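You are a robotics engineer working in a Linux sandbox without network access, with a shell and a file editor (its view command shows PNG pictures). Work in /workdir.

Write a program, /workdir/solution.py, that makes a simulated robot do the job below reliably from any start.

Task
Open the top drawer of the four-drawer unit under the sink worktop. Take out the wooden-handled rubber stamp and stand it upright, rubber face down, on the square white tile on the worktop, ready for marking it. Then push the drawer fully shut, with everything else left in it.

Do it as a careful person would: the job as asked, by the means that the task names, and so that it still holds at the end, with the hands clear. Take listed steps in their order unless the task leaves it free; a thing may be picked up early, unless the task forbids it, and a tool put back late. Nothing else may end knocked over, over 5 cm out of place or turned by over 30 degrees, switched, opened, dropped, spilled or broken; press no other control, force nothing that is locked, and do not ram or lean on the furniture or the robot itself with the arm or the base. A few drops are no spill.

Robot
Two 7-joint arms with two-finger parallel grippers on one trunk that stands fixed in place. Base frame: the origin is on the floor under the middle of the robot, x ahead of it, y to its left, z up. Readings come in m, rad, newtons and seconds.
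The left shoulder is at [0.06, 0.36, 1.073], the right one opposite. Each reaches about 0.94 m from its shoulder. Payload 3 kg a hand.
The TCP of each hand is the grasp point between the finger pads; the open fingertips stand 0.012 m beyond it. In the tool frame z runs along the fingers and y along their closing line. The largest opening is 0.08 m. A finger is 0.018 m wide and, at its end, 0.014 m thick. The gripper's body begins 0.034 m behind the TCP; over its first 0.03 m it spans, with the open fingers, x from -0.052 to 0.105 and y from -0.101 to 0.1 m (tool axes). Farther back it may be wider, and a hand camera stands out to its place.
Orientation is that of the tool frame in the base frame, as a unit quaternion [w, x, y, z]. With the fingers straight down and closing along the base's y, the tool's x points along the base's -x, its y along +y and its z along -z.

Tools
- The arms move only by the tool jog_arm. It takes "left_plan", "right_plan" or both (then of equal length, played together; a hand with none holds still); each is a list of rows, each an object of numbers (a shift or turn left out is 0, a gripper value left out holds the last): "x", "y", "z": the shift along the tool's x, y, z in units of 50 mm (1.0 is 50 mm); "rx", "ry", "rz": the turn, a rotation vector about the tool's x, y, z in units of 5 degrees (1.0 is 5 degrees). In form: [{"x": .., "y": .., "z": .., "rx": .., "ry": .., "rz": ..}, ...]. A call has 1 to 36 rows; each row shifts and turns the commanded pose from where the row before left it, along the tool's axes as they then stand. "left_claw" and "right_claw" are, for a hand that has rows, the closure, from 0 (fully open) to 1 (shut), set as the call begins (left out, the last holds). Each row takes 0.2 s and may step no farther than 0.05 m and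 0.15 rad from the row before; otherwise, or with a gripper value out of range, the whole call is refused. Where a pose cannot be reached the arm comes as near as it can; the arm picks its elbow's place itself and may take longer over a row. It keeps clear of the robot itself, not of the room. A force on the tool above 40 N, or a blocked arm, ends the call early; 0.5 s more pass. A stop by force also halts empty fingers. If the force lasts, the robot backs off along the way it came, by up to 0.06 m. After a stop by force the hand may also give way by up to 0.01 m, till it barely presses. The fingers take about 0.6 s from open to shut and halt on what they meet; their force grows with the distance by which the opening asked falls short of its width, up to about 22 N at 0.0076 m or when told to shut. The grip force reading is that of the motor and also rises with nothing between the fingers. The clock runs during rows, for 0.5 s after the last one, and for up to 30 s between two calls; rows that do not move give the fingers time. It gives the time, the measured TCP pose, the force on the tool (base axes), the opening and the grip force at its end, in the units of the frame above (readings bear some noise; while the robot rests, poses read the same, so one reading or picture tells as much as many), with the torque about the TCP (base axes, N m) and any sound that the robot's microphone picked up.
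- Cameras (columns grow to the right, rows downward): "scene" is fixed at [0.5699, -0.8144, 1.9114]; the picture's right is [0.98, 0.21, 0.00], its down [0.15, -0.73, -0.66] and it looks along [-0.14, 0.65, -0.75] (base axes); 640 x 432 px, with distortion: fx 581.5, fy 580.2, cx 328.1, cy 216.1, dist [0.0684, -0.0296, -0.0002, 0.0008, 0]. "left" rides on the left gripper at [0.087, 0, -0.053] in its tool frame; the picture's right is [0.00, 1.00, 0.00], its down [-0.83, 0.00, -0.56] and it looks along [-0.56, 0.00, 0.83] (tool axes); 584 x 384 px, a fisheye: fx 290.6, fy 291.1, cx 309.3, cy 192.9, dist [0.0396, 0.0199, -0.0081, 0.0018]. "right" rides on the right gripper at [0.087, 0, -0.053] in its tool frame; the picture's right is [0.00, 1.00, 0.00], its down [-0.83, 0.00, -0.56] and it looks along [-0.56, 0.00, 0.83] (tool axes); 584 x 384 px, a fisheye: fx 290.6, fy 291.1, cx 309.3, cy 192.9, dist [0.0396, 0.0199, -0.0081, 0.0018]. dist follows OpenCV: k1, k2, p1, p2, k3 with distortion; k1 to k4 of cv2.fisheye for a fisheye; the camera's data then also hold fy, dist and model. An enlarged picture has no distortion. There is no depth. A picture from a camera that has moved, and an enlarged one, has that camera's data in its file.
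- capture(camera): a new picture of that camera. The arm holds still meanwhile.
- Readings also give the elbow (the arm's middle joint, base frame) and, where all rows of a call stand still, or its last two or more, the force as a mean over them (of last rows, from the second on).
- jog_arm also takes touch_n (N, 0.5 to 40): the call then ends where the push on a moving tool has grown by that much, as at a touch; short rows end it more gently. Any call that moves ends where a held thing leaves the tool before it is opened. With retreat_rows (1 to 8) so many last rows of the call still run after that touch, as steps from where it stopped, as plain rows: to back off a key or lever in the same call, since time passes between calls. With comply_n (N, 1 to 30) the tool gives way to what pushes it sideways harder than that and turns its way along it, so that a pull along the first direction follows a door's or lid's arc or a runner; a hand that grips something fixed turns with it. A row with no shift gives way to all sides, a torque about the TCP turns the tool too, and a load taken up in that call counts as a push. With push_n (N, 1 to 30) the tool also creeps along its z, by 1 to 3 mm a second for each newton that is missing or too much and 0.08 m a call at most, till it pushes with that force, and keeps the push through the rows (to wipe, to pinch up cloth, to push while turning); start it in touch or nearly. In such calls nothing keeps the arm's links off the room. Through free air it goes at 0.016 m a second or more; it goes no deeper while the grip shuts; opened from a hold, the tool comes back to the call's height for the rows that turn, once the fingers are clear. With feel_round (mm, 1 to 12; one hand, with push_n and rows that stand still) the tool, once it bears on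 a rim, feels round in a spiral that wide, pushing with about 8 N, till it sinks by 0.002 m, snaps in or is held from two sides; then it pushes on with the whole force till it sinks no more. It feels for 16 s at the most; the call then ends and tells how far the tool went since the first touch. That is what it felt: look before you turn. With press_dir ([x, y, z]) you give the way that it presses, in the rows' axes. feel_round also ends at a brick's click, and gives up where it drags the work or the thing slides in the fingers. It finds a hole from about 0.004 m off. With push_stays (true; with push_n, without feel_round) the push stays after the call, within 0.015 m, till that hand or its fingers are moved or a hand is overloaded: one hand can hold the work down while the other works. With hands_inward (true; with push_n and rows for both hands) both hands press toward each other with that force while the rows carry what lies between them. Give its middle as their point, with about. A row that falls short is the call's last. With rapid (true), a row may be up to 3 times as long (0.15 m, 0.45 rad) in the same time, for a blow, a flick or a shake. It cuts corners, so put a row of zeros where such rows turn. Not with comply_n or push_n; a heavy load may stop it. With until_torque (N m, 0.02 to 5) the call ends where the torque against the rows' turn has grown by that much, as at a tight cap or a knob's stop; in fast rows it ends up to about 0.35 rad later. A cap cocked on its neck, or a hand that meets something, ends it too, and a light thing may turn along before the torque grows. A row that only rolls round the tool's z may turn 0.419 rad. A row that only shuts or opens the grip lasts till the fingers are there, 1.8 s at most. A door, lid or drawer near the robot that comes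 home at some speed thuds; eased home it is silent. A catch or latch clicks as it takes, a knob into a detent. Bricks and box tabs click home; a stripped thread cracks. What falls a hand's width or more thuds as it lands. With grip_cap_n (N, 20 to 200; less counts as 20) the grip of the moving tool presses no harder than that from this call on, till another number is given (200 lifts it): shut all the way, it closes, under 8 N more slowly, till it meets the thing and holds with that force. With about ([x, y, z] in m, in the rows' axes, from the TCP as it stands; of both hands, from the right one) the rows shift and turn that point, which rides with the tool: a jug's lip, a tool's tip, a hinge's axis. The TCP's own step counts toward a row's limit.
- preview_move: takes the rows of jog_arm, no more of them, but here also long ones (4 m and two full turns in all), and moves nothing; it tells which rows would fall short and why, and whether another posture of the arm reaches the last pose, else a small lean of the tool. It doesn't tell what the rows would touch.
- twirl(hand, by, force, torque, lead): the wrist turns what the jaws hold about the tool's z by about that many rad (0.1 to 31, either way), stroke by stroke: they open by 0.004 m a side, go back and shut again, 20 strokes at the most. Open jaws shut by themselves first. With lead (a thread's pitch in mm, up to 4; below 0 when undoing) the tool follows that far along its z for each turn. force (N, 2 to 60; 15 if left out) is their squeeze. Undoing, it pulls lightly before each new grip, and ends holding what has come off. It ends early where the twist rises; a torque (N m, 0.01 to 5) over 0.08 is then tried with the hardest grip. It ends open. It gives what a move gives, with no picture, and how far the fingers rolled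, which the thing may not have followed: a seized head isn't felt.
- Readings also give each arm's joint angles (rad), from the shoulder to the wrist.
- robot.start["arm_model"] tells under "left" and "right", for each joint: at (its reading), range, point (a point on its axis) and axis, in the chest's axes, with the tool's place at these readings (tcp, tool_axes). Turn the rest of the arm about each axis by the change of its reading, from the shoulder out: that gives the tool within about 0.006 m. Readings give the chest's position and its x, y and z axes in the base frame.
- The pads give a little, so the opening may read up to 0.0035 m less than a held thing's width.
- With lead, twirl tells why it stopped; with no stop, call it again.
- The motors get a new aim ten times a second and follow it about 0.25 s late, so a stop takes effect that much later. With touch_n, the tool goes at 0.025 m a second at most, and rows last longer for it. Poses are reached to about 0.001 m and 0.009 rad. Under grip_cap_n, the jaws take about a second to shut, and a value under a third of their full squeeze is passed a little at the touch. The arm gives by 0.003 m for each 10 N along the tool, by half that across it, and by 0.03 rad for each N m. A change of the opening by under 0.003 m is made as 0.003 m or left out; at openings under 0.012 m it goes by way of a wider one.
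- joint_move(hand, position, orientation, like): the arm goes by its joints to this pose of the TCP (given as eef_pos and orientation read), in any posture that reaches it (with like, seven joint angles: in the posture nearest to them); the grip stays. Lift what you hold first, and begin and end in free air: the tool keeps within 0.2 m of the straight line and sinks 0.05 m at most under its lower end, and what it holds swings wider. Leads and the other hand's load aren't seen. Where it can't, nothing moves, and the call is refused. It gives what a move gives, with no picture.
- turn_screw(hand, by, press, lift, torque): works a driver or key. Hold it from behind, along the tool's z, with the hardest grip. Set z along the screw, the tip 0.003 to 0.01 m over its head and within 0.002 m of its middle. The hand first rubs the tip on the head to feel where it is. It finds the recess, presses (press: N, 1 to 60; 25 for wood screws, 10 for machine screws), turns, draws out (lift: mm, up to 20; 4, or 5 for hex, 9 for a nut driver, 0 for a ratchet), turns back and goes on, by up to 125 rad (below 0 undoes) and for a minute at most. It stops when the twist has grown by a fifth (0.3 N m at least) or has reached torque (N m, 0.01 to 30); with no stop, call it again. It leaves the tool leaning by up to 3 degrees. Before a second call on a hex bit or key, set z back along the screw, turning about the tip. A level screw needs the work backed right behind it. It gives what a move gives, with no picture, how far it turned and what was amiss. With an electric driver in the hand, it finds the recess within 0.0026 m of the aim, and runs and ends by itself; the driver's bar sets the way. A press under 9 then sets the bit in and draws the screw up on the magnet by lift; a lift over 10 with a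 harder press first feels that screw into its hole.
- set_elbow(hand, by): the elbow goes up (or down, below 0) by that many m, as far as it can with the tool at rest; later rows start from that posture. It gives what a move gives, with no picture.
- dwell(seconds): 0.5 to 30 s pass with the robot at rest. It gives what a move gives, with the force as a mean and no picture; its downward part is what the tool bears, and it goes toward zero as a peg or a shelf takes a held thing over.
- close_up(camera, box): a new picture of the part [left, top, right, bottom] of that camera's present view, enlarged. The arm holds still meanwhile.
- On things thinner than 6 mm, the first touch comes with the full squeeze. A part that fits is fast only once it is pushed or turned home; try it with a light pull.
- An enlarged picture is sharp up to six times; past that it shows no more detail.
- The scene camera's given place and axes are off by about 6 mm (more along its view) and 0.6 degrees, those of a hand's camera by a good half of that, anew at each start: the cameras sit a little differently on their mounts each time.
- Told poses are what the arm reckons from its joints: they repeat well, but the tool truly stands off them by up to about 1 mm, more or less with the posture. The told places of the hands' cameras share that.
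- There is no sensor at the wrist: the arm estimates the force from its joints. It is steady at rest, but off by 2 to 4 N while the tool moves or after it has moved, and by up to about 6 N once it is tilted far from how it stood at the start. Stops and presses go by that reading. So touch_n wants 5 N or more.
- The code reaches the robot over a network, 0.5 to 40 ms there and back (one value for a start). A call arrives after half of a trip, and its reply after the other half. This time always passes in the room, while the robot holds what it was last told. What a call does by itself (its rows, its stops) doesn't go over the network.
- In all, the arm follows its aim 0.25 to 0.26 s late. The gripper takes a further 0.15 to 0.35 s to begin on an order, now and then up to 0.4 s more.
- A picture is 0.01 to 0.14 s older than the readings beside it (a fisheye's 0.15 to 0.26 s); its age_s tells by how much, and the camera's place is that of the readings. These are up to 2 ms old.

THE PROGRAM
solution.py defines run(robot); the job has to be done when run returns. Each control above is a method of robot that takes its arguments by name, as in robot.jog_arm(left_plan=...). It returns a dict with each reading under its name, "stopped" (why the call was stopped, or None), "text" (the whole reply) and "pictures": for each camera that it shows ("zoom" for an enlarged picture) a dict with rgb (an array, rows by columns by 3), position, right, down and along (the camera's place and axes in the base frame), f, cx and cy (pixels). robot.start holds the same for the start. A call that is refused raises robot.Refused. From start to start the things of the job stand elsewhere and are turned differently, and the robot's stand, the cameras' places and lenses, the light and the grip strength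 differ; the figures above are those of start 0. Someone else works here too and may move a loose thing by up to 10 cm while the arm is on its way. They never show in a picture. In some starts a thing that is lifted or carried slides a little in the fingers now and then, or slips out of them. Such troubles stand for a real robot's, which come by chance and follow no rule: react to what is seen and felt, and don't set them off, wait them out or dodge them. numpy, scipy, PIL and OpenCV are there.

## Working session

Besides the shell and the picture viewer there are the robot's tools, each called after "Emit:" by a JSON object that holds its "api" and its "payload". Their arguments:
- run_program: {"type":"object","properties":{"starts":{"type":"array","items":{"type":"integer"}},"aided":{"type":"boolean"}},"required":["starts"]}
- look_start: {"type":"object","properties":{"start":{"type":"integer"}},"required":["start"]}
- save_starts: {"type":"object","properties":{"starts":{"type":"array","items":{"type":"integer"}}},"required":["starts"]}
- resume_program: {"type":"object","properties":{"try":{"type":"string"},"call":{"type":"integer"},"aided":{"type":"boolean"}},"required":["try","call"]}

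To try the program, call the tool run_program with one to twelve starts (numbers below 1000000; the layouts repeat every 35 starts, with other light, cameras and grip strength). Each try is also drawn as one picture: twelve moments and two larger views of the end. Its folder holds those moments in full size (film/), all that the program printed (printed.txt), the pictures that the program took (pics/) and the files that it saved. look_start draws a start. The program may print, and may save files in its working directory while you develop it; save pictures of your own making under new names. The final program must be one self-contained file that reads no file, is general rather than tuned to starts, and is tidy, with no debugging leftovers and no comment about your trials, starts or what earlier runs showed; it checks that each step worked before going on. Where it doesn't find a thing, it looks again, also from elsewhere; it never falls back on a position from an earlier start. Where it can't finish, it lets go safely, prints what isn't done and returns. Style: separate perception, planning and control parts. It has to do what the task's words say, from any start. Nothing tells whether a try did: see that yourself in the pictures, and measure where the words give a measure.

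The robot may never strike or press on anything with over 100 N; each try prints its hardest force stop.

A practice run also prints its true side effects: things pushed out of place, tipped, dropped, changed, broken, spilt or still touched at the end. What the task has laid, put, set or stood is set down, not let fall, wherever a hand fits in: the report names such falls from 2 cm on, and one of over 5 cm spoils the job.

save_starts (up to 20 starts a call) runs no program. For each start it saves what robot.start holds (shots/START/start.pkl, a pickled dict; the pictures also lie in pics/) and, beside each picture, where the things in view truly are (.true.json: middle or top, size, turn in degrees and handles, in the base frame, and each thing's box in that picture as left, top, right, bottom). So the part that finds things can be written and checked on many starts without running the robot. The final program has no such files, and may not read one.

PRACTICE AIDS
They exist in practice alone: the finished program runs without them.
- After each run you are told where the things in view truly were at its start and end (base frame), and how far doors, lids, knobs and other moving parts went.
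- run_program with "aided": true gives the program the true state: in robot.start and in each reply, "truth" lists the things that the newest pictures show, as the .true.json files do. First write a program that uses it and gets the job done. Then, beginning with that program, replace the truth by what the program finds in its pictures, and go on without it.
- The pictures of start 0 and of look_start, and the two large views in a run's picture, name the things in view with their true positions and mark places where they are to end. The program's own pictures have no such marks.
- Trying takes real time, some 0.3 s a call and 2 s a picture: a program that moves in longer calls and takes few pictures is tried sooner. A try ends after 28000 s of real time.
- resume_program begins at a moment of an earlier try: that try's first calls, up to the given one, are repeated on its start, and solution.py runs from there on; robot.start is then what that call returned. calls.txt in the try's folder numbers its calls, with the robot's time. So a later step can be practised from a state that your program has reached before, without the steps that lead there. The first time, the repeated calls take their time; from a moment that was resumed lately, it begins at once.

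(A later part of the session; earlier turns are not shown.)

View /workdir/runs/026_start58/film.png

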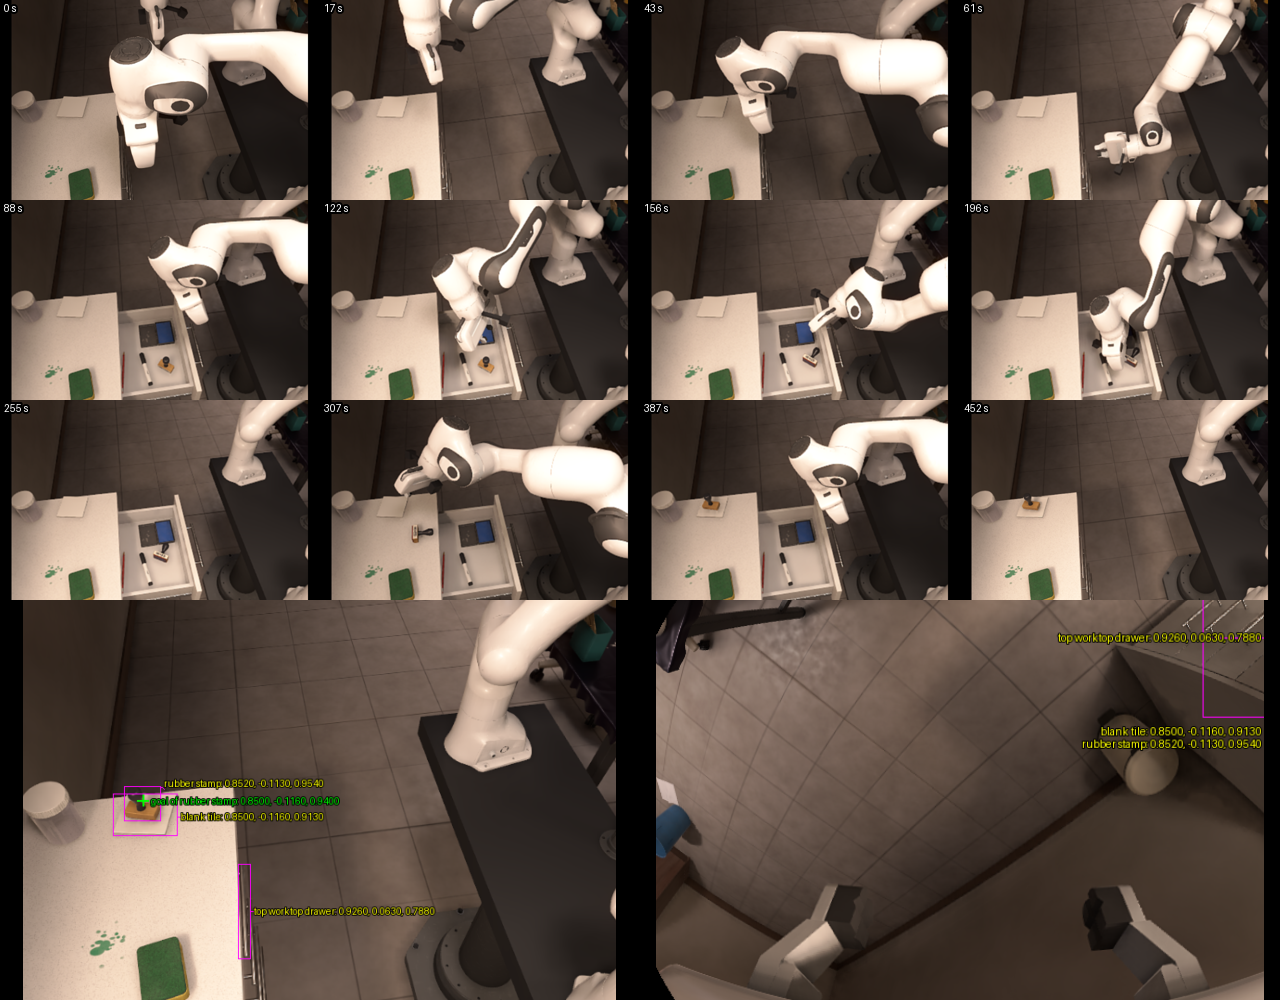

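Emit:
{"api": "run_program", "payload": {"starts": [70,71,72,73,74,75,76,77,78,79,80,81]}}

```text
start 70: the program ran to its end; ended at 234 s after 128 calls; force stops 0; side effects: none; picture: runs/027_start70/film.png
truly, at the start (base frame, m): top worktop drawer middle [0.751, 0.276, 0.788], slid to 0.0 (shut 0.0, open 0.475); blank tile middle [0.697, 0.067, 0.913], turned -123.0 degrees; sponge middle [0.55, 0.296, 0.926]; water spray trigger middle [0.811, 0.5, 1.09], turned to -0.0 degrees (shut 0.0, open 20.0); storage jar lid middle [0.918, 0.211, 1.004], turned -45.0 degrees; storage jar middle [0.918, 0.211, 0.96], turned -45.0 degrees; water spray middle [0.833, 0.522, 1.022], turned 45.0 degrees
truly, at the end (base frame, m): top worktop drawer middle [0.751, 0.276, 0.788], slid to 0.0 (shut 0.0, open 0.475); rubber stamp middle [0.697, 0.069, 0.954], turned 76.0 degrees; blank tile middle [0.697, 0.067, 0.913], turned -123.0 degrees; tap spout middle [0.544, 0.799, 1.182], turned to 0.0 degrees (shut 0.0, open 60.0)
truly, parts that move: top worktop drawer slides from 0 (shut) to 475 (open) mm: 0 at the start, 0 to 298.6 on the way, 0 at the end; water spray trigger turns from 0 (shut) to 20 (open) degrees: -0 at the start, -0 to -0 on the way, -0 at the end; tap spout turns from 0 (shut) to 60 (open) degrees: 0 at the start, 0 to 0 on the way, 0 at the end; second worktop drawer slides from 0 (shut) to 475 (open) mm: 0 at the start, 0 to 0 on the way, 0 at the end; third worktop drawer slides from 0 (shut) to 475 (open) mm: 0 at the start, 0 to 0 on the way, 0 at the end
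The stamp stands on the tile and the drawer is shut.

start 71: the program ran to its end; ended at 230 s after 129 calls; force stops 0; side effects: none; picture: runs/027_start71/film.png
truly, at the start (base frame, m): top worktop drawer middle [0.926, 0.163, 0.788], slid to 0.0 (shut 0.0, open 0.475); blank tile middle [0.866, -0.016, 0.913], turned 40.0 degrees; sponge middle [0.798, 0.32, 0.926]
truly, at the end (base frame, m): top worktop drawer middle [0.926, 0.163, 0.788], slid to 0.0 (shut 0.0, open 0.475); rubber stamp middle [0.869, -0.009, 0.954], turned -118.0 degrees; blank tile middle [0.866, -0.016, 0.913], turned 40.0 degrees
truly, parts that move: top worktop drawer slides from 0 (shut) to 475 (open) mm: 0 at the start, 0 to 300 on the way, 0 at the end; water spray trigger turns from 0 (shut) to 20 (open) degrees: -0 at the start, -0 to -0 on the way, -0 at the end; second worktop drawer slides from 0 (shut) to 475 (open) mm: 0 at the start, 0 to 0 on the way, 0 at the end; third worktop drawer slides from 0 (shut) to 475 (open) mm: 0 at the start, 0 to 0 on the way, 0 at the end
The stamp stands on the tile and the drawer is shut.

start 72: the program ran to its end; ended at 234 s after 125 calls; force stops 0; side effects: none; picture: runs/027_start72/film.png
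truly, at the start (base frame, m): top worktop drawer middle [0.826, 0.063, 0.788], slid to 0.0 (shut 0.0, open 0.475); blank tile middle [0.751, -0.099, 0.913], turned 97.0 degrees; storage jar lid middle [0.898, -0.1, 1.004], turned -90.0 degrees; sponge middle [0.698, 0.22, 0.926]; storage jar middle [0.898, -0.1, 0.96], turned -90.0 degrees
truly, at the end (base frame, m): top worktop drawer middle [0.826, 0.063, 0.788], slid to 0.0 (shut 0.0, open 0.475); rubber stamp middle [0.756, -0.095, 0.954], turned -52.0 degrees; blank tile middle [0.751, -0.099, 0.913], turned 97.0 degrees
truly, parts that move: top worktop drawer slides from 0 (shut) to 475 (open) mm: 0 at the start, 0 to 299.2 on the way, 0 at the end; water spray trigger turns from 0 (shut) to 20 (open) degrees: -0 at the start, -0 to -0 on the way, -0 at the end; second worktop drawer slides from 0 (shut) to 475 (open) mm: 0 at the start, 0 to 0 on the way, 0 at the end; third worktop drawer slides from 0 (shut) to 475 (open) mm: 0 at the start, 0 to 0 on the way, 0 at the end
The stamp stands on the tile and the drawer is shut.

start 73: the program ran to its end; ended at 202 s after 122 calls; force stops 0; side effects: none; picture: runs/027_start73/film.png
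truly, at the start (base frame, m): top worktop drawer middle [0.826, -0.286, 0.788], slid to 0.0 (shut 0.0, open 0.475); blank tile middle [0.624, -0.308, 0.913], turned -85.0 degrees; sponge middle [0.698, -0.13, 0.926]
truly, at the end (base frame, m): top worktop drawer middle [0.826, -0.286, 0.788], slid to 0.0 (shut 0.0, open 0.475); rubber stamp middle [0.624, -0.309, 0.954], turned 125.0 degrees; blank tile middle [0.624, -0.308, 0.913], turned -85.0 degrees
truly, parts that move: top worktop drawer slides from 0 (shut) to 475 (open) mm: 0 at the start, 0 to 237.8 on the way, 0 at the end; water spray trigger turns from 0 (shut) to 20 (open) degrees: -0 at the start, -0 to -0 on the way, -0 at the end; tap spout turns from 0 (shut) to 60 (open) degrees: 0 at the start, 0 to 0 on the way, 0 at the end; second worktop drawer slides from 0 (shut) to 475 (open) mm: 0 at the start, 0 to 0 on the way, 0 at the end; third worktop drawer slides from 0 (shut) to 475 (open) mm: 0 at the start, 0 to 0 on the way, 0 at the end
The stamp stands on the tile and the drawer is shut.

start 74: the program ran to its end; ended at 241 s after 129 calls; force stops 0; side effects: none; picture: runs/027_start74/film.png
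truly, at the start (base frame, m): top worktop drawer middle [0.876, 0.013, 0.788], slid to 0.0 (shut 0.0, open 0.475); blank tile middle [0.823, -0.145, 0.913], turned -64.0 degrees; sponge middle [0.748, 0.17, 0.926]; storage jar lid middle [0.948, -0.15, 1.004], turned -90.0 degrees; storage jar middle [0.948, -0.15, 0.96], turned -90.0 degrees
truly, at the end (base frame, m): top worktop drawer middle [0.876, 0.013, 0.788], slid to 0.0 (shut 0.0, open 0.475); rubber stamp middle [0.823, -0.146, 0.954], turned 162.0 degrees; blank tile middle [0.823, -0.145, 0.913], turned -64.0 degrees
truly, parts that move: top worktop drawer slides from 0 (shut) to 475 (open) mm: 0 at the start, 0 to 297.2 on the way, 0 at the end; water spray trigger turns from 0 (shut) to 20 (open) degrees: -0 at the start, -0 to -0 on the way, -0 at the end; second worktop drawer slides from 0 (shut) to 475 (open) mm: 0 at the start, 0 to 0 on the way, 0 at the end; third worktop drawer slides from 0 (shut) to 475 (open) mm: 0 at the start, 0 to 0 on the way, 0 at the end
The stamp stands on the tile and the drawer is shut.

start 75: the program ran to its end; ended at 235 s after 136 calls; force stops 0; side effects: none; picture: runs/027_start75/film.png
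truly, at the start (base frame, m): top worktop drawer middle [0.771, -0.256, 0.788], slid to 0.0 (shut 0.0, open 0.475); blank tile middle [0.799, -0.252, 0.913], turned -175.0 degrees; storage jar lid middle [0.706, -0.423, 1.004], turned -135.0 degrees; storage jar middle [0.706, -0.423, 0.96], turned -135.0 degrees; sponge middle [0.791, -0.055, 0.926]
truly, at the end (base frame, m): top worktop drawer middle [0.77, -0.256, 0.788], slid to 0.0003 (shut 0.0, open 0.475); rubber stamp middle [0.799, -0.249, 0.954], turned -46.0 degrees; blank tile middle [0.799, -0.252, 0.913], turned -175.0 degrees; storage jar lid middle [0.706, -0.423, 1.004], turned -135.0 degrees; water spray trigger middle [0.995, -0.316, 1.09], turned to -0.0 degrees (shut 0.0, open 20.0); sponge middle [0.791, -0.055, 0.926]; storage jar middle [0.706, -0.423, 0.96], turned -135.0 degrees; water spray middle [1.017, -0.338, 1.022], turned -45.0 degrees; kitchen roll middle [0.861, -0.55, 1.025], turned 135.0 degrees
truly, parts that move: top worktop drawer slides from 0 (shut) to 475 (open) mm: 0 at the start, 0 to 297.7 on the way, 0.3 at the end; water spray trigger turns from 0 (shut) to 20 (open) degrees: -0 at the start, -0 to -0 on the way, -0 at the end; second worktop drawer slides from 0 (shut) to 475 (open) mm: 0 at the start, 0 to 0 on the way, 0 at the end; third worktop drawer slides from 0 (shut) to 475 (open) mm: 0 at the start, 0 to 0 on the way, 0 at the end
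The stamp stands on the tile and the drawer is shut.
Setback: the right arm finds no way back.
Setback: the right arm finds no way back.

start 76: the program ran to its end; ended at 226 s after 127 calls; force stops 0; side effects: none; picture: runs/027_start76/film.png
truly, at the start (base frame, m): top worktop drawer middle [0.776, 0.013, 0.788], slid to 0.0 (shut 0.0, open 0.475); blank tile middle [0.886, 0.07, 0.913], turned -97.0 degrees; storage jar lid middle [0.848, -0.15, 1.004], turned -90.0 degrees; storage jar middle [0.848, -0.15, 0.96], turned -90.0 degrees; sponge middle [0.648, 0.17, 0.926]; kitchen roll middle [1.048, -0.13, 1.025], turned 180.0 degrees; water spray trigger middle [0.977, 0.13, 1.09], turned to -0.0 degrees (shut 0.0, open 20.0)
truly, at the end (base frame, m): top worktop drawer middle [0.776, 0.013, 0.788], slid to 0.0001 (shut 0.0, open 0.475); rubber stamp middle [0.882, 0.068, 0.954], turned 107.0 degrees; blank tile middle [0.886, 0.07, 0.913], turned -97.0 degrees
truly, parts that move: top worktop drawer slides from 0 (shut) to 475 (open) mm: 0 at the start, 0 to 299.1 on the way, 0.1 at the end; water spray trigger turns from 0 (shut) to 20 (open) degrees: -0 at the start, -0 to -0 on the way, -0 at the end; second worktop drawer slides from 0 (shut) to 475 (open) mm: 0 at the start, 0 to 0 on the way, 0 at the end; third worktop drawer slides from 0 (shut) to 475 (open) mm: 0 at the start, 0 to 0 on the way, 0 at the end; tap lever turns from 0 (shut) to 40 (open) degrees: -0 at the start, -0 to -0 on the way, -0 at the end; tap spout turns from 0 (shut) to 60 (open) degrees: 0 at the start, 0 to 0 on the way, 0 at the end
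The stamp stands on the tile and the drawer is shut.

start 77: the program ran to its end; ended at 231 s after 130 calls; force stops 0; side effects: none; picture: runs/027_start77/film.png
truly, at the start (base frame, m): top worktop drawer middle [0.776, -0.087, 0.788], slid to 0.0 (shut 0.0, open 0.475); blank tile middle [0.756, -0.098, 0.913], turned 43.0 degrees; sponge middle [0.648, 0.07, 0.926]; storage jar lid middle [0.848, -0.25, 1.004], turned -90.0 degrees; storage jar middle [0.848, -0.25, 0.96], turned -90.0 degrees; water spray trigger middle [0.977, 0.03, 1.09], turned to -0.0 degrees (shut 0.0, open 20.0)
truly, at the end (base frame, m): top worktop drawer middle [0.776, -0.087, 0.788], slid to 0.0 (shut 0.0, open 0.475); rubber stamp middle [0.757, -0.097, 0.954], turned -87.0 degrees; blank tile middle [0.756, -0.098, 0.913], turned 43.0 degrees
truly, parts that move: top worktop drawer slides from 0 (shut) to 475 (open) mm: 0 at the start, 0 to 298.8 on the way, 0 at the end; water spray trigger turns from 0 (shut) to 20 (open) degrees: -0 at the start, -0 to -0 on the way, -0 at the end; tap spout turns from 0 (shut) to 60 (open) degrees: 0 at the start, 0 to 0 on the way, 0 at the end; second worktop drawer slides from 0 (shut) to 475 (open) mm: 0 at the start, 0 to 0 on the way, 0 at the end; third worktop drawer slides from 0 (shut) to 475 (open) mm: 0 at the start, 0 to 0 on the way, 0 at the end
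The stamp stands on the tile and the drawer is shut.

start 78: the program ran to its end; ended at 295 s after 163 calls; force stops 0; side effects: none; picture: runs/027_start78/film.png
truly, at the start (base frame, m): top worktop drawer middle [0.826, -0.037, 0.788], slid to 0.0 (shut 0.0, open 0.475); blank tile middle [0.892, -0.035, 0.913], turned 122.0 degrees; sponge middle [0.698, 0.12, 0.926]; storage jar lid middle [0.898, -0.2, 1.004], turned -90.0 degrees; storage jar middle [0.898, -0.2, 0.96], turned -90.0 degrees
truly, at the end (base frame, m): top worktop drawer middle [0.826, -0.037, 0.788], slid to 0.0001 (shut 0.0, open 0.475); rubber stamp middle [0.893, -0.036, 0.954], turned 174.0 degrees; blank tile middle [0.892, -0.035, 0.913], turned 122.0 degrees
truly, parts that move: top worktop drawer slides from 0 (shut) to 475 (open) mm: 0 at the start, 0 to 298.1 on the way, 0.1 at the end; water spray trigger turns from 0 (shut) to 20 (open) degrees: -0 at the start, -0 to -0 on the way, -0 at the end; second worktop drawer slides from 0 (shut) to 475 (open) mm: 0 at the start, 0 to 0 on the way, 0 at the end; third worktop drawer slides from 0 (shut) to 475 (open) mm: 0 at the start, 0 to 0 on the way, 0 at the end
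The stamp stands on the tile and the drawer is shut.

start 79: the program ran to its end; ended at 247 s after 134 calls; force stops 0; side effects: none; picture: runs/027_start79/film.png
truly, at the start (base frame, m): top worktop drawer middle [1.026, 0.063, 0.788], slid to 0.0 (shut 0.0, open 0.475); blank tile middle [0.857, -0.095, 0.913], turned 41.0 degrees
truly, at the end (base frame, m): top worktop drawer middle [1.026, 0.063, 0.788], slid to 0.0001 (shut 0.0, open 0.475); rubber stamp middle [0.855, -0.093, 0.954], turned -96.0 degrees; blank tile middle [0.857, -0.095, 0.913], turned 41.0 degrees
truly, parts that move: top worktop drawer slides from 0 (shut) to 475 (open) mm: 0 at the start, 0 to 298.7 on the way, 0.1 at the end; water spray trigger turns from 0 (shut) to 20 (open) degrees: -0 at the start, -0 to -0 on the way, -0 at the end; second worktop drawer slides from 0 (shut) to 475 (open) mm: 0 at the start, 0 to 0 on the way, 0 at the end; third worktop drawer slides from 0 (shut) to 475 (open) mm: 0 at the start, 0 to 0 on the way, 0 at the end
The stamp stands on the tile and the drawer is shut.

start 80: the program ran to its end; ended at 236 s after 129 calls; force stops 0; side effects: none; picture: runs/027_start80/film.png
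truly, at the start (base frame, m): top worktop drawer middle [0.776, 0.014, 0.788], slid to 0.0 (shut 0.0, open 0.475); blank tile middle [0.631, -0.116, 0.913], turned 68.0 degrees; sponge middle [0.648, 0.17, 0.926]; storage jar lid middle [0.848, -0.15, 1.004], turned -90.0 degrees; storage jar middle [0.848, -0.15, 0.96], turned -90.0 degrees; water spray trigger middle [0.977, 0.13, 1.09], turned to -0.0 degrees (shut 0.0, open 20.0)
truly, at the end (base frame, m): top worktop drawer middle [0.776, 0.014, 0.788], slid to 0.0 (shut 0.0, open 0.475); rubber stamp middle [0.628, -0.114, 0.954], turned 115.0 degrees; blank tile middle [0.631, -0.116, 0.913], turned 68.0 degrees
truly, parts that move: top worktop drawer slides from 0 (shut) to 475 (open) mm: 0 at the start, 0 to 299.8 on the way, 0 at the end; water spray trigger turns from 0 (shut) to 20 (open) degrees: -0 at the start, -0 to -0 on the way, -0 at the end; second worktop drawer slides from 0 (shut) to 475 (open) mm: 0 at the start, 0 to 0 on the way, 0 at the end; third worktop drawer slides from 0 (shut) to 475 (open) mm: 0 at the start, 0 to 0 on the way, 0 at the end
The stamp stands on the tile and the drawer is shut.

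start 81: the program ran to its end; ended at 231 s after 125 calls; force stops 0; side effects: none; picture: runs/027_start81/film.png
truly, at the start (base frame, m): top worktop drawer middle [0.876, 0.014, 0.788], slid to 0.0 (shut 0.0, open 0.475); blank tile middle [0.727, -0.075, 0.913], turned 114.0 degrees; sponge middle [0.748, 0.17, 0.926]; storage jar lid middle [0.948, -0.15, 1.004], turned -90.0 degrees
truly, at the end (base frame, m): top worktop drawer middle [0.876, 0.014, 0.788], slid to 0.0 (shut 0.0, open 0.475); rubber stamp middle [0.726, -0.074, 0.954], turned 132.0 degrees; blank tile middle [0.727, -0.075, 0.913], turned 114.0 degrees
truly, parts that move: top worktop drawer slides from 0 (shut) to 475 (open) mm: 0 at the start, 0 to 299.6 on the way, 0 at the end; water spray trigger turns from 0 (shut) to 20 (open) degrees: -0 at the start, -0 to -0 on the way, -0 at the end; second worktop drawer slides from 0 (shut) to 475 (open) mm: 0 at the start, 0 to 0 on the way, 0 at the end; third worktop drawer slides from 0 (shut) to 475 (open) mm: 0 at the start, 0 to 0 on the way, 0 at the end
The stamp stands on the tile and the drawer is shut.
```

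View /workdir/runs/027_start75/film.png

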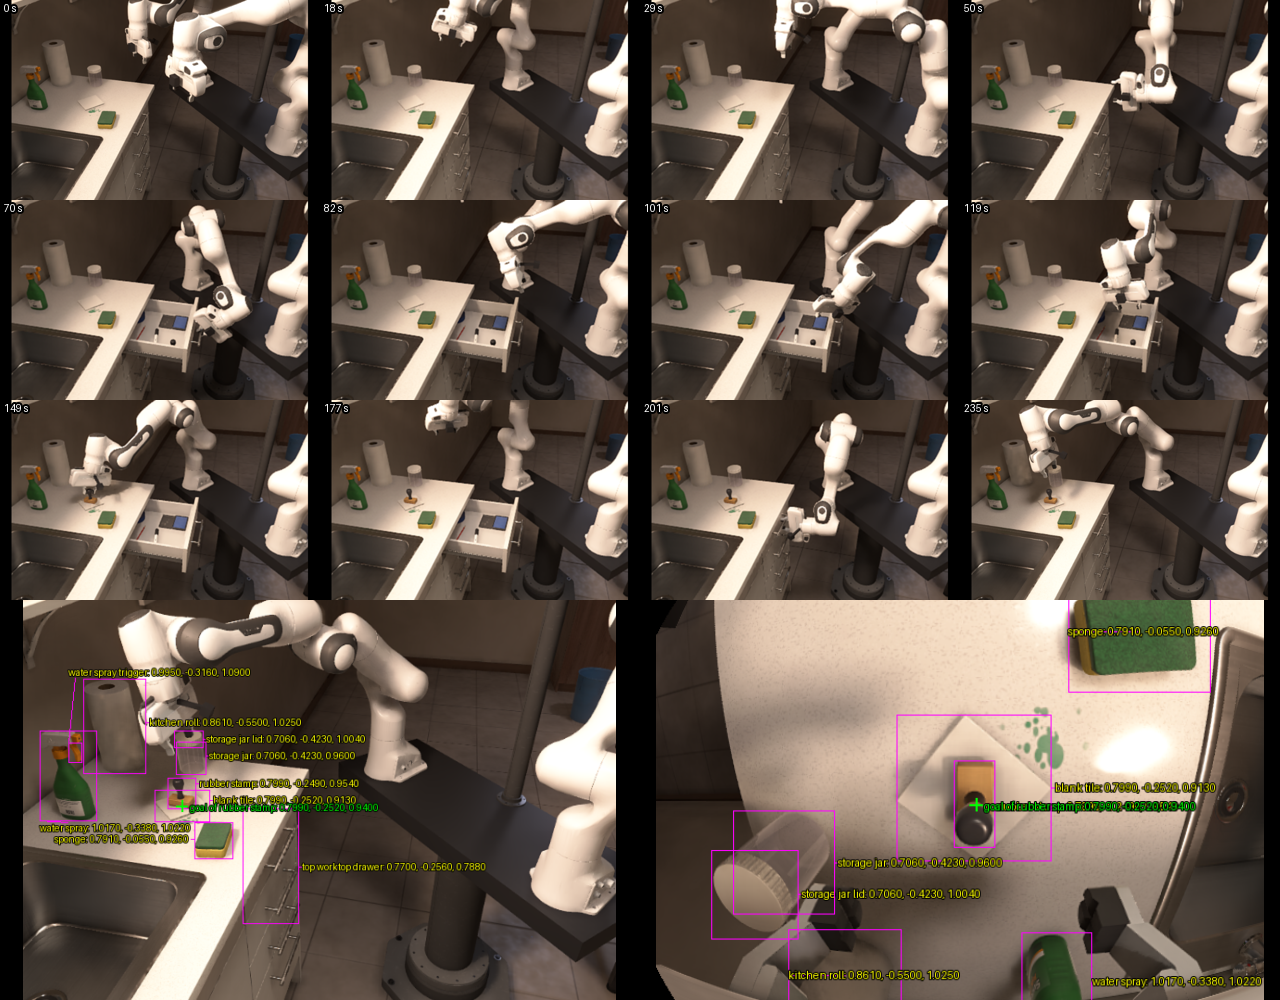

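```bash
cd /workdir; ls runs/027_start75; tail -32 runs/027_start75/calls.txt; ls dev/src; sed -n 1320,1866p solution.py
```

```text
calls.txt
film
film.png
pics
printed.txt
solution.py
105 179.5 s preview_move
106 181.1 s jog_arm
107 182.5 s jog_arm
108 183.8 s jog_arm
109 185.3 s jog_arm
110 189.5 s jog_arm
111 191.0 s jog_arm
112 192.9 s jog_arm
113 194.7 s jog_arm
114 196.4 s jog_arm
115 198.8 s jog_arm
116 201.2 s jog_arm
117 202.9 s jog_arm
118 203.6 s jog_arm
119 205.8 s jog_arm
120 208.9 s joint_move
121 212.0 s joint_move
122 213.5 s jog_arm
123 214.5 s dwell
124 214.6 s close_up
125 216.7 s joint_move
126 217.7 s dwell
127 217.8 s close_up
128 221.9 s joint_move
129 222.9 s dwell
130 222.9 s close_up
131 226.5 s joint_move
132 227.5 s dwell
133 227.5 s close_up
134 233.6 s joint_move
135 234.6 s dwell
136 234.6 s close_up
a_head.py
b1_view.py
b2_counter.py
b3_things.py
b4_stamp.py
c1_arm.py
c2_drawer.py
d1_driver.py
d2_job.py



# ======================================================================================
# Control
# ======================================================================================

class Driver:
    """The robot's calls, and its latest readings."""

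    def __init__(self, robot):
        self.robot = robot
        self.readings = dict(robot.start)
        self.mounts = {hand: np.zeros(6) for hand in HANDS}
        self.camera_on_tool = {
            hand: self.tool(hand).inverse().times(self.view(hand, robot.start["pictures"][hand]).told)
            for hand in HANDS}

    def call(self, name, **arguments):
        try:
            reply = getattr(self.robot, name)(**arguments)
        except self.robot.Refused as refusal:
            raise Failure(f"{name} was refused: {refusal}") from None
        self.readings.update(reply)
        return reply

    # ---- readings ----

    def tool(self, hand):
        turn = Rotation.from_quat(np.roll(self.readings[f"{hand}_orientation"], -1))
        return Pose(np.array(self.readings[f"{hand}_eef_pos"], float), turn.as_matrix())

    def joints(self, hand):
        return np.array(self.readings[f"{hand}_joint angles"], float)

    def gap(self, hand):
        return self.readings[f"{hand}_finger_gap"]

    # ---- pictures ----

    def view(self, hand, picture):
        return View(picture, self.tool(hand), self.gap(hand), self.mounts[hand])

    def shoot(self, hand, name, **arguments):
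        self.call("dwell", seconds=0.5)     # a picture is older than its readings
        picture, = self.call(name, camera=hand, **arguments)["pictures"].values()
        return self.view(hand, picture)

    def capture(self, hand):
        return self.shoot(hand, "capture")

    def close_up(self, hand, points):
        """An enlarged picture that takes in these points, as far as the camera sees them."""
        lens = self.view(hand, self.robot.start["pictures"][hand])
        lens.told = self.tool(hand).times(self.camera_on_tool[hand])
        pixels = np.clip(lens.project(points), 0, lens.size)
        half = np.clip(np.ptp(pixels, axis=0).max() / 2 + 6, 45, lens.size.min() / 2)
        middle = np.clip((pixels.min(0) + pixels.max(0)) / 2, half, lens.size - half)
        box = [int(value) for value in (*(middle - half), *(middle + half))]
        return self.shoot(hand, "close_up", box=box)

    # ---- motion ----

    def rows(self, hand, path, longest, widest):
        """Rows of jog_arm through the poses of a path, each with at most that shift and that turn."""
        rows, last = [], self.tool(hand)
        for goal in path:
            begin = last
            length, angle = begin.apart(goal)
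            count = max(1, int(np.ceil(max(length / longest, angle / widest))))
            for share in np.arange(1, count + 1) / count:
                pose = begin.toward(goal, share)
                step = last.inverse().times(pose)
                numbers = np.r_[step.p / 0.05, np.degrees(rotation_vector(step.R)) / 5]
                rows.append(dict(zip(("x", "y", "z", "rx", "ry", "rz"), map(float, numbers))))
                last = pose
        return rows

    def in_reach(self, hand, path):
        reply = self.call("preview_move", **{f"{hand}_plan": self.rows(hand, path, 0.1, 0.3)[:36]})
        return "fall short" not in reply["text"]

    def jog(self, hand, path, speed=0.15, **options):
        """Lead the tool through the poses of a path. Tells why it stopped early, or None."""
        rows = self.rows(hand, path, 0.2 * speed, 0.11)
        for first in range(0, len(rows), 36):
            stopped = self.call("jog_arm", **{f"{hand}_plan": rows[first:first + 36]}, **options)["stopped"]
            if stopped:
                return stopped
        return None

    def check_arrival(self, hand, pose, within):
        length, angle = self.tool(hand).apart(pose)
        if length > within or angle > 0.06:
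            raise Failure(f"the {hand} hand ended {1000 * length:.0f} mm and {angle:.2f} rad off its goal")

    def move(self, hand, path, speed=0.15):
        """Like jog, through free air: the tool has to arrive, and a small miss is made good."""
        stopped = self.jog(hand, path, speed)
        if not stopped and 0.002 < self.tool(hand).apart(path[-1])[0] < 0.015:
            stopped = self.jog(hand, path[-1:], 0.04)
        if stopped:
            raise Failure(f"the {hand} hand was stopped: {stopped}")
        self.check_arrival(hand, path[-1], 0.005)

    def swing(self, hand, target):
        """Go to a target by the joints. Tells whether the robot took the order."""
        quaternion = np.roll(Rotation.from_matrix(target.pose.R).as_quat(), 1)
        try:
            reply = self.call("joint_move", hand=hand, position=target.pose.p.tolist(),
                              orientation=quaternion.tolist(), like=target.q.tolist())
        except Failure:
            return False
        if reply["stopped"]:
            raise Failure(f"the {hand} hand was stopped: {reply['stopped']}")
        self.check_arrival(hand, target.pose, 0.01)
        return True

    def set_gap(self, hand, gap, **options):
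        """Open or shut the fingers and wait for them. Tells the gap that they reach."""
        order = {f"{hand}_plan": [{}] * 3, f"{hand}_claw": float(np.clip(1 - gap / MAX_GAP, 0, 1)), **options}
        if self.call("jog_arm", **order)["stopped"]:
            self.call("jog_arm", **order)       # a stop halts the fingers too
        return self.gap(hand)


class Job:
    """The steps of the job. Each looks, acts and checks, and raises Failure with the hands free."""

    OPENINGS = (0.3, 0.27, 0.24)
    # Stations of the camera: distance, azimuth off the middle one, zenith, roll.
    SURVEY = ((0.4, -0.7, 0.5, 0.6), (0.42, 0.0, 0.65, 0.0), (0.4, 0.7, 0.5, -0.6))
    ALL_ROUND = ((0.28, 1.3, 0.45, -1.0), (0.28, -1.3, 0.45, 1.0), (0.26, 0.0, 0.4, 0.0), (0.26, 0.5, 0.1, 0.0))

    def __init__(self, robot):
        self.driver = Driver(robot)
        self.planner = Planner(robot.start, self.driver)
        self.overviews = [self.driver.view(hand, robot.start["pictures"][hand]) for hand in HANDS]
        self.setbacks = 0           # failed attempts at the present step
        self.handle_seen = False
        self.tile = None
        self.stamp = None           # where it was last seen or left
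        self.grip = None            # how it is held, while it is
        self.stood_at = []          # where on the worktop it has stood for a change of grip

    @property
    def room(self):
        return self.planner.room

    def attempt(self, step, tries):
        """Do a step, anew after each failure. Tells whether it worked."""
        for self.setbacks in range(tries):
            try:
                step()
                return True
            except Failure as failure:
                print(f"Setback: {failure}.")
        return False

    def options(self, ranked):
        """The best few of some ranked options; after repeated setbacks, others come first."""
        ranked = iter(ranked)
        put_off = list(itertools.islice(ranked, 3 * (max(self.setbacks - 1, 0) % 3)))
        return itertools.chain(itertools.islice(ranked, 12), put_off)

    # ---- moves through free air ----

    def park(self, hand):
        if self.driver.tool(hand).apart(self.planner.parked[hand].pose)[0] > 0.02:
            if not self.travel(hand, self.planner.parked[hand]):
                raise Failure(f"the {hand} arm finds no way back")

    def travel(self, hand, target, tries=3):
        """Take an arm to a target, if there is a clear way. Tells whether it went."""
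        for route in itertools.islice(self.planner.routes(hand, target), 3):
            for number, stop in enumerate(route):
                if not self.driver.swing(hand, stop):
                    break
            else:
                return True
            if number > 0:
                return tries > 1 and self.travel(hand, target, tries - 1)
        return False

    def go(self, hand, target):
        self.park(other_hand(hand))
        return self.travel(hand, target)

    def aim(self, hand, point, *wish):
        """Bring a hand's camera to look at a point. Tells whether it got there."""
        return any(self.go(hand, target) for target in itertools.islice(self.planner.looks(hand, point, *wish), 6))

    def views_of(self, middle, size, stations):
        """Enlarged pictures of a level patch of the counter frame, from one station after another."""
        counter, half = self.room.counter, np.r_[size, 0.0] / 2
        point, corners = counter.out(middle), counter.out(middle + box_corners((-half, half)))
        for hand in self.planner.nearer_first(point):
            for distance, aside, zenith, roll in stations:
                if self.aim(hand, point, distance, heading(counter.R[:, 0]) + aside, zenith, roll):
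                    if self.driver.gap(hand) < MAX_GAP - 0.005:
                        self.driver.set_gap(hand, MAX_GAP)
                    yield self.driver.close_up(hand, corners)

    @staticmethod
    def fan(distance, zenith, asides=(0.0, 0.5, -0.5)):
        return [(distance, aside, zenith, 0.0) for aside in asides]

    # ---- the counter ----

    def survey(self):
        """Find the counter, the tile and whatever else stands on the worktop."""
        driver, planner = self.driver, self.planner
        for hand in HANDS:
            self.travel(hand, planner.home(hand, (-0.3, 0.1, 0.4)[self.setbacks % 3], 0.2 + 0.1 * self.setbacks))
            self.overviews.append(driver.capture(hand))
        counter = find_counter(self.overviews)
        if counter is None:
            raise Failure("the worktop's corner is not in sight")
        planner.room = Room(counter)
        middle = counter.out([0.15, -0.03, WORKTOP_Z])
        corners = counter.out(box_corners(((-0.03, -0.26, WORKTOP_Z), (0.44, 0.25, WORKTOP_Z))))
        views = []
        for hand in HANDS:
            azimuth = (planner.bearing(hand, middle) + heading(counter.R[:, 0])) / 2 + 0.15 * self.setbacks
            for distance, aside, zenith, roll in self.SURVEY:
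                if self.aim(hand, middle, distance, azimuth + aside, zenith, roll):
                    views.append(driver.close_up(hand, corners))
        counter = refine_counter(views, counter) if len(views) >= 3 else None
        if counter is None:
            raise Failure("the worktop's edges are not clear in the pictures")
        self.tile = find_tile(views, counter)
        if self.tile is None:
            raise Failure("the tile is not in sight")
        planner.room = Room(counter, 0.0, Clutter(views, counter, self.tile))

    # ---- the drawer ----

    def measure_opening(self):
        """See how far the drawer is out. The first sight of the shut one sets the counter's depth."""
        room = self.room
        abouts = sorted(np.arange(0.0, 0.45, 0.09), key=lambda about: abs(about - room.opening))
        stations = self.fan(0.36, 0.35 if room.opening < 0.1 else 0.1)
        for view in self.views_of([-room.opening, 0.0, BAR_Z], (0.12, 0.36), stations):
            for about in (room.opening, *abouts):
                reading = find_opening(view, room.counter, about)
                if reading is not None:
                    if not self.handle_seen and abs(reading) < 0.01:
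                        room.counter, reading = room.counter.shifted(-reading * room.counter.R[:, 0]), 0.0
                    room.opening, self.handle_seen = max(reading, 0.0), True
                    return
        raise Failure("the drawer's handle is not in sight")

    def open_drawer(self):
        self.measure_opening()
        if self.room.opening < min(self.OPENINGS) - 0.02:
            self.slide_drawer(self.OPENINGS)
            self.measure_opening()
        if self.room.opening < min(self.OPENINGS) - 0.02:
            raise Failure("the drawer did not come out far enough")

    def shut_drawer(self):
        self.measure_opening()
        self.slide_drawer((0.0,))
        self.measure_opening()
        if self.room.opening > 0.0025:
            raise Failure(f"the drawer is still {1000 * self.room.opening:.0f} mm out")

    def slide_drawer(self, lasts):
        """Take the handle and slide the drawer to one of these openings."""
        for stroke in self.options(self.planner.strokes(lasts)):
            hold = stroke.hold
            path = [pose for _, pose in self.planner.stroke_poses(hold, stroke.first, stroke.last)]
            if self.go(hold.hand, stroke.entry) and self.driver.in_reach(hold.hand, path[1:]):
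                break
        else:
            raise Failure("no arm can slide the drawer")
        self.driver.set_gap(hold.hand, READY_GAP)
        self.driver.move(hold.hand, path[1:3])
        try:
            for _, end, pitched in self.planner.legs(stroke.first, stroke.last):
                self.take_handle(hold, pitched)
                self.slide_leg(hold, end, pitched)
        finally:
            self.driver.set_gap(hold.hand, READY_GAP)
            back, *rest = self.planner.handle_approach(hold, self.room.opening)[-2::-1]
            self.driver.move(hold.hand, [back], 0.06)
            self.driver.move(hold.hand, rest)

    def take_handle(self, hold, pitched):
        driver, grip = self.driver, self.planner.handle_pose(hold, self.room.opening, pitched)
        if driver.gap(hold.hand) < 0.02:
            if driver.tool(hold.hand).apart(grip)[1] < 0.05:
                return
            driver.set_gap(hold.hand, READY_GAP)
        driver.move(hold.hand, [grip], 0.05)
        if abs(driver.set_gap(hold.hand, 0.0, comply_n=5) - 2 * BAR_RADIUS) > 0.005:
            raise Failure("the fingers missed the handle")

    def slide_leg(self, hold, end, pitched):
        """Slide the held drawer straight to an opening. Home, it is eased in and pressed."""
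        driver, planner, hand = self.driver, self.planner, hold.hand

        def slide(opening, speed, **options):
            stopped = driver.jog(hand, [planner.handle_pose(hold, opening, pitched)], speed, **options)
            pads = driver.tool(hand).out([0.0, 0.0, PAD_AHEAD])
            self.room.opening = max(-self.room.counter.into(pads)[0], 0.0)
            return stopped

        if end > 0 or self.room.opening > 0.04:
            stopped = slide(max(end, 0.03), 0.06)
            if stopped or driver.gap(hand) < BAR_RADIUS or abs(self.room.opening - max(end, 0.03)) > 0.015:
                raise Failure(f"the drawer did not follow the hand ({stopped or 'it slipped or fell short'})")
        if end == 0:
            slide(-0.005, 0.015, touch_n=12 if self.setbacks == 0 else 30)

    # ---- finding the tile and the stamp ----

    def see_tile(self, views):
        """Look for the tile in these views, past the stamp. Tells whether it was found."""
        tile = find_tile(views, self.room.counter, self.tile, [(self.stamp, box) for box in STAMP_BOXES])
        if tile is not None:
            self.tile = tile
        return tile is not None

    def locate_tile(self, views):
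        """Find the tile again: in these views, or else with new ones of the whole worktop."""
        more = self.views_of([*np.mean(TILE_PLACES, 0)[:2], WORKTOP_Z], (0.5, 0.5), self.SURVEY)
        while not self.see_tile(views):
            views = [*views, next(more, None)]
            if views[-1] is None:
                raise Failure("the tile is not in sight")

    def search_views(self):
        """Views of the places where the stamp may be, the likeliest first."""
        opening, places = self.room.opening, [([0.2, 0.0, WORKTOP_Z], (0.45, 0.5), self.SURVEY)]
        if opening > 0.1:
            middle = [(DRAWER_FRONT - opening) / 2, 0.0, DRAWER_FLOOR + 0.015]
            places.insert(0, (middle, (opening - 0.05, 0.33), [*self.fan(0.36, 0.1, [0.35]), *self.SURVEY]))
        if self.stamp is not None:
            x, y, z = self.room.counter.into(self.stamp.p)
            if x > 0 and z > WORKTOP_Z - 0.02:
                places.insert(0, ([x, y, WORKTOP_Z], (0.28, 0.28), self.fan(0.36, 0.5)))
        sources = [self.views_of(*place) for place in places]
        for count in (1, 3):
            for source in sources:
                yield from itertools.islice(source, count)

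    def locate_stamp(self):
        """Find the stamp, and measure its pose from several sides. Tells these views, or None."""
        room, dismissed = self.room, []
        for first in self.search_views():
            for sighting in spot_stamp(first, lambda pixel: room.support_at(first, pixel, self.tile), room.screens()):
                place = room.counter.into(sighting.stamp.out(BLOCK_MIDDLE))
                if sum(np.linalg.norm(place - other) < 0.03 for other in dismissed) > (sighting.agreement > 0.7):
                    continue
                views = [first]
                for view in itertools.islice(self.views_of(place, (0.17, 0.17), self.ALL_ROUND), 3):
                    views.append(view)
                    stamp = measure_stamp(views, sighting, room.screens())
                    if stamp is not None:
                        self.stamp = room.stamp = stamp
                        return views
                dismissed.append(place)
        return None

    # ---- moving the stamp ----

    def stand_stamp(self):
        """Move the stamp till it is seen to stand on the tile."""
        for _ in range(6):
            views = self.locate_stamp()
            if views is None:
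                self.widen_drawer()
                continue
            if not in_drawer(self.stamp):
                self.locate_tile(views)
                if stands_on(self.stamp, self.tile):
                    return
            if not self.move_stamp():
                if not in_drawer(self.stamp):
                    raise Failure("no arm can take the stamp to the tile")
                self.widen_drawer()
        raise Failure("the stamp does not stand on the tile yet")

    def widen_drawer(self):
        wider = [self.room.opening + more for more in (0.1, 0.07, 0.04)]
        if self.room.opening < 0.1 or wider[-1] > self.planner.widest_opening():
            raise Failure("the stamp is out of sight or out of reach")
        self.slide_drawer(wider)
        self.measure_opening()

    def move_stamp(self):
        """Take the stamp to the tile, or to a place for a better grip. Tells whether an arm could.

        One that has fallen in the drawer, where the hand has little room, is first laid on the worktop.
        """
        stamp, planner = self.stamp, self.planner
        others = planner.resting_places(self.tile)
        if stamp.R[2, 2] > 0.9 and not in_drawer(stamp):
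            self.stood_at.append(stamp.p)
            others = [place for place in others if np.linalg.norm(place - self.stood_at, axis=1).min() > 0.04]
        choices = [planner.transfers(stamp, map(Goal, [self.tile.p, *others]))]
        if stamp.R[2, 2] < 0.9:
            choices.insert(0 if in_drawer(stamp) and stamp.R[2, 2] < 0.7 else 1, planner.fetches(stamp, self.tile))
        for pick, goal in itertools.chain(*(itertools.islice(choice, 30) for choice in choices)):
            hand, down = pick.hand, [over(pick.grip.pose, HOVER), pick.grip.pose]
            if self.go(hand, pick.entry) and self.driver.in_reach(hand, down):
                try:
                    self.take_stamp(pick)
                    self.deliver(hand, goal)
                finally:
                    self.set_down(hand)
                    self.let_go(hand, pick.grip.gap)
                return True
        return False

    def holds_stamp(self, hand):
        """Whether the stamp is still in the fingers. Its pose is brought up to date."""
        if self.grip is not None:
            self.stamp, self.room.stamp = self.driver.tool(hand).times(self.grip.held), None
            if not 0.012 < self.driver.gap(hand) < self.grip.gap - 0.004:
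                self.grip = None
        return self.grip is not None

    def check_grip(self, hand):
        if not self.holds_stamp(hand):
            raise Failure("the stamp is not in the fingers")

    def take_stamp(self, pick):
        """Look once more, grip the stamp and lift it."""
        driver, hand, pose = self.driver, pick.hand, pick.grip.pose
        self.planner.shunned.append(pose)       # till it has worked
        driver.move(hand, [over(pose, HOVER)])
        view = driver.close_up(hand, self.stamp.out(box_corners(STAMP_BOXES[1], 0.035)))
        stamp = check_stamp(view, self.stamp, self.room.screens())
        if stamp is None:
            raise Failure("the stamp is not seen where it was")
        pose, self.stamp = Pose(stamp.out(self.stamp.into(pose.p)), pose.R), stamp
        driver.set_gap(hand, pick.grip.gap)
        driver.move(hand, [over(pose, 0.035)], 0.08)
        driver.jog(hand, [pose], 0.02, touch_n=7)
        driver.check_arrival(hand, pose, 0.004)
        if abs(driver.set_gap(hand, 0.0) - pick.grip.width) > 0.006:
            raise Failure("the fingers missed the stamp")
        self.grip = pick.grip
        self.planner.shunned.pop()
        self.lead(hand, [over(pose, 0.025), over(pose, HOVER), pick.entry.pose], 0.08)

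    def lead(self, hand, path, speed):
        """Move the hand with the stamp, which has to stay in it."""
        stopped = self.driver.jog(hand, path, speed)
        if stopped:
            self.driver.call("dwell", seconds=0.5)      # empty fingers take a moment to shut
        self.check_grip(hand)
        if stopped:
            raise Failure(f"the {hand} hand was stopped: {stopped}")
        self.driver.check_arrival(hand, path[-1], 0.008)

    def carry(self, hand, goal):
        """Bring the held stamp to hover over a goal. Tells whether the arm could."""
        for _, path in self.planner.carries(hand, self.planner.here(hand), self.grip, goal)[:6]:
            if self.driver.in_reach(hand, [*path, path[-1].shifted(-HOVER * UP)]):
                self.lead(hand, path, 0.12)
                return True
        return False

    def look_at_grip(self, hand, *also):
        """See how the stamp sits in the fingers. Tells the view, which takes in other points too."""
        around = self.stamp.out(box_corners(STAMP_BOXES[1], 0.03))
        view = self.driver.close_up(hand, np.vstack([around, *also]))
        self.check_grip(hand)
        self.stamp = check_held(view, self.stamp)
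        self.grip = self.grip._replace(held=view.tool.inverse().times(self.stamp))
        return view

    def follow_tile(self, hand):
        """From over the tile's last place, see where it is now; if need be from a step aside."""
        around = self.tile.out(box_corners(((-0.15, -0.15, 0.0), (0.15, 0.15, 0.0))))
        if not self.see_tile([self.look_at_grip(hand, around)]):
            hover, aside = self.driver.tool(hand), self.planner.lookout(hand, self.grip.held, self.tile)
            if aside is not None and self.driver.in_reach(hand, [aside]):
                self.lead(hand, [aside], 0.1)
                self.see_tile([self.look_at_grip(hand, around)])
                self.lead(hand, [hover], 0.1)

    def deliver(self, hand, goal):
        """Bring the held stamp over a goal, or failing that over any free place of the worktop."""
        on_tile = np.array_equal(goal.point, self.tile.p)
        self.look_at_grip(hand)
        for _ in range(4):
            if not self.carry(hand, goal):
                any(self.carry(hand, Goal(point, False)) for point in self.planner.resting_places(self.tile))
                return
            if on_tile:
                self.follow_tile(hand)
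                goal = goal._replace(point=self.tile.p)
            else:
                self.look_at_grip(hand)
            foot = self.stamp.times(footing(UP if goal.upright else self.stamp.R[2]))
            if np.linalg.norm(foot.p - goal.point - HOVER * UP) < 0.01 and foot.R[2, 2] > np.cos(0.12):
                return

    def set_down(self, hand):
        """If the stamp is held, lower it till it bears on what lies under it."""
        touches = 0
        for _ in range(5):
            if not self.holds_stamp(hand) or touches == 2:
                return
            tool, level = self.driver.tool(hand), self.room.level_under(self.stamp.p, self.tile) or DRAWER_FLOOR
            above = self.stamp.out(STAMP_SKIN)[:, 2].min() - level
            if above < (0.004 if touches else -0.01):
                return
            down, speed = (above - 0.02, 0.025) if above > 0.03 else (above + 0.012, 0.006)
            stopped = self.driver.jog(hand, [tool.shifted(-down * UP)], speed, touch_n=6)
            stuck = tool.apart(self.driver.tool(hand))[0] < 0.003
            touches = (touches * stuck + 1) if stopped else 0

    def let_go(self, hand, gap):
        """Open the fingers and rise clear."""
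        if self.holds_stamp(hand):
            self.room.stamp, self.grip = self.stamp, None
        self.driver.set_gap(hand, max(gap, self.driver.gap(hand)))
        tool = self.driver.tool(hand)
        rise = TILE_Z + KNOB_MIDDLE[2] + HOVER - tool.p[2]
        if rise > 0.03:
            self.driver.move(hand, [over(tool, 0.03)], 0.04)
            self.driver.move(hand, [over(tool, height) for height in (min(rise, HOVER), rise)])

    def rest(self):
        for hand in HANDS:
            self.park(hand)


def run(robot):
    job = Job(robot)
    steps = (("find the counter and the tile", job.survey, 3),
             ("open the drawer", job.open_drawer, 4),
             ("stand the stamp on the tile", job.stand_stamp, 8),
             ("shut the drawer", job.shut_drawer, 4),
             ("see that the stamp still stands on the tile", job.stand_stamp, 4))
    for number, (_, step, tries) in enumerate(steps):
        if not job.attempt(step, tries):
            print("Not done: " + "; ".join(name for name, _, _ in steps[number:]) + ".")
            break
    else:
        print("The stamp stands on the tile and the drawer is shut.")
    job.attempt(job.rest, 2)
```

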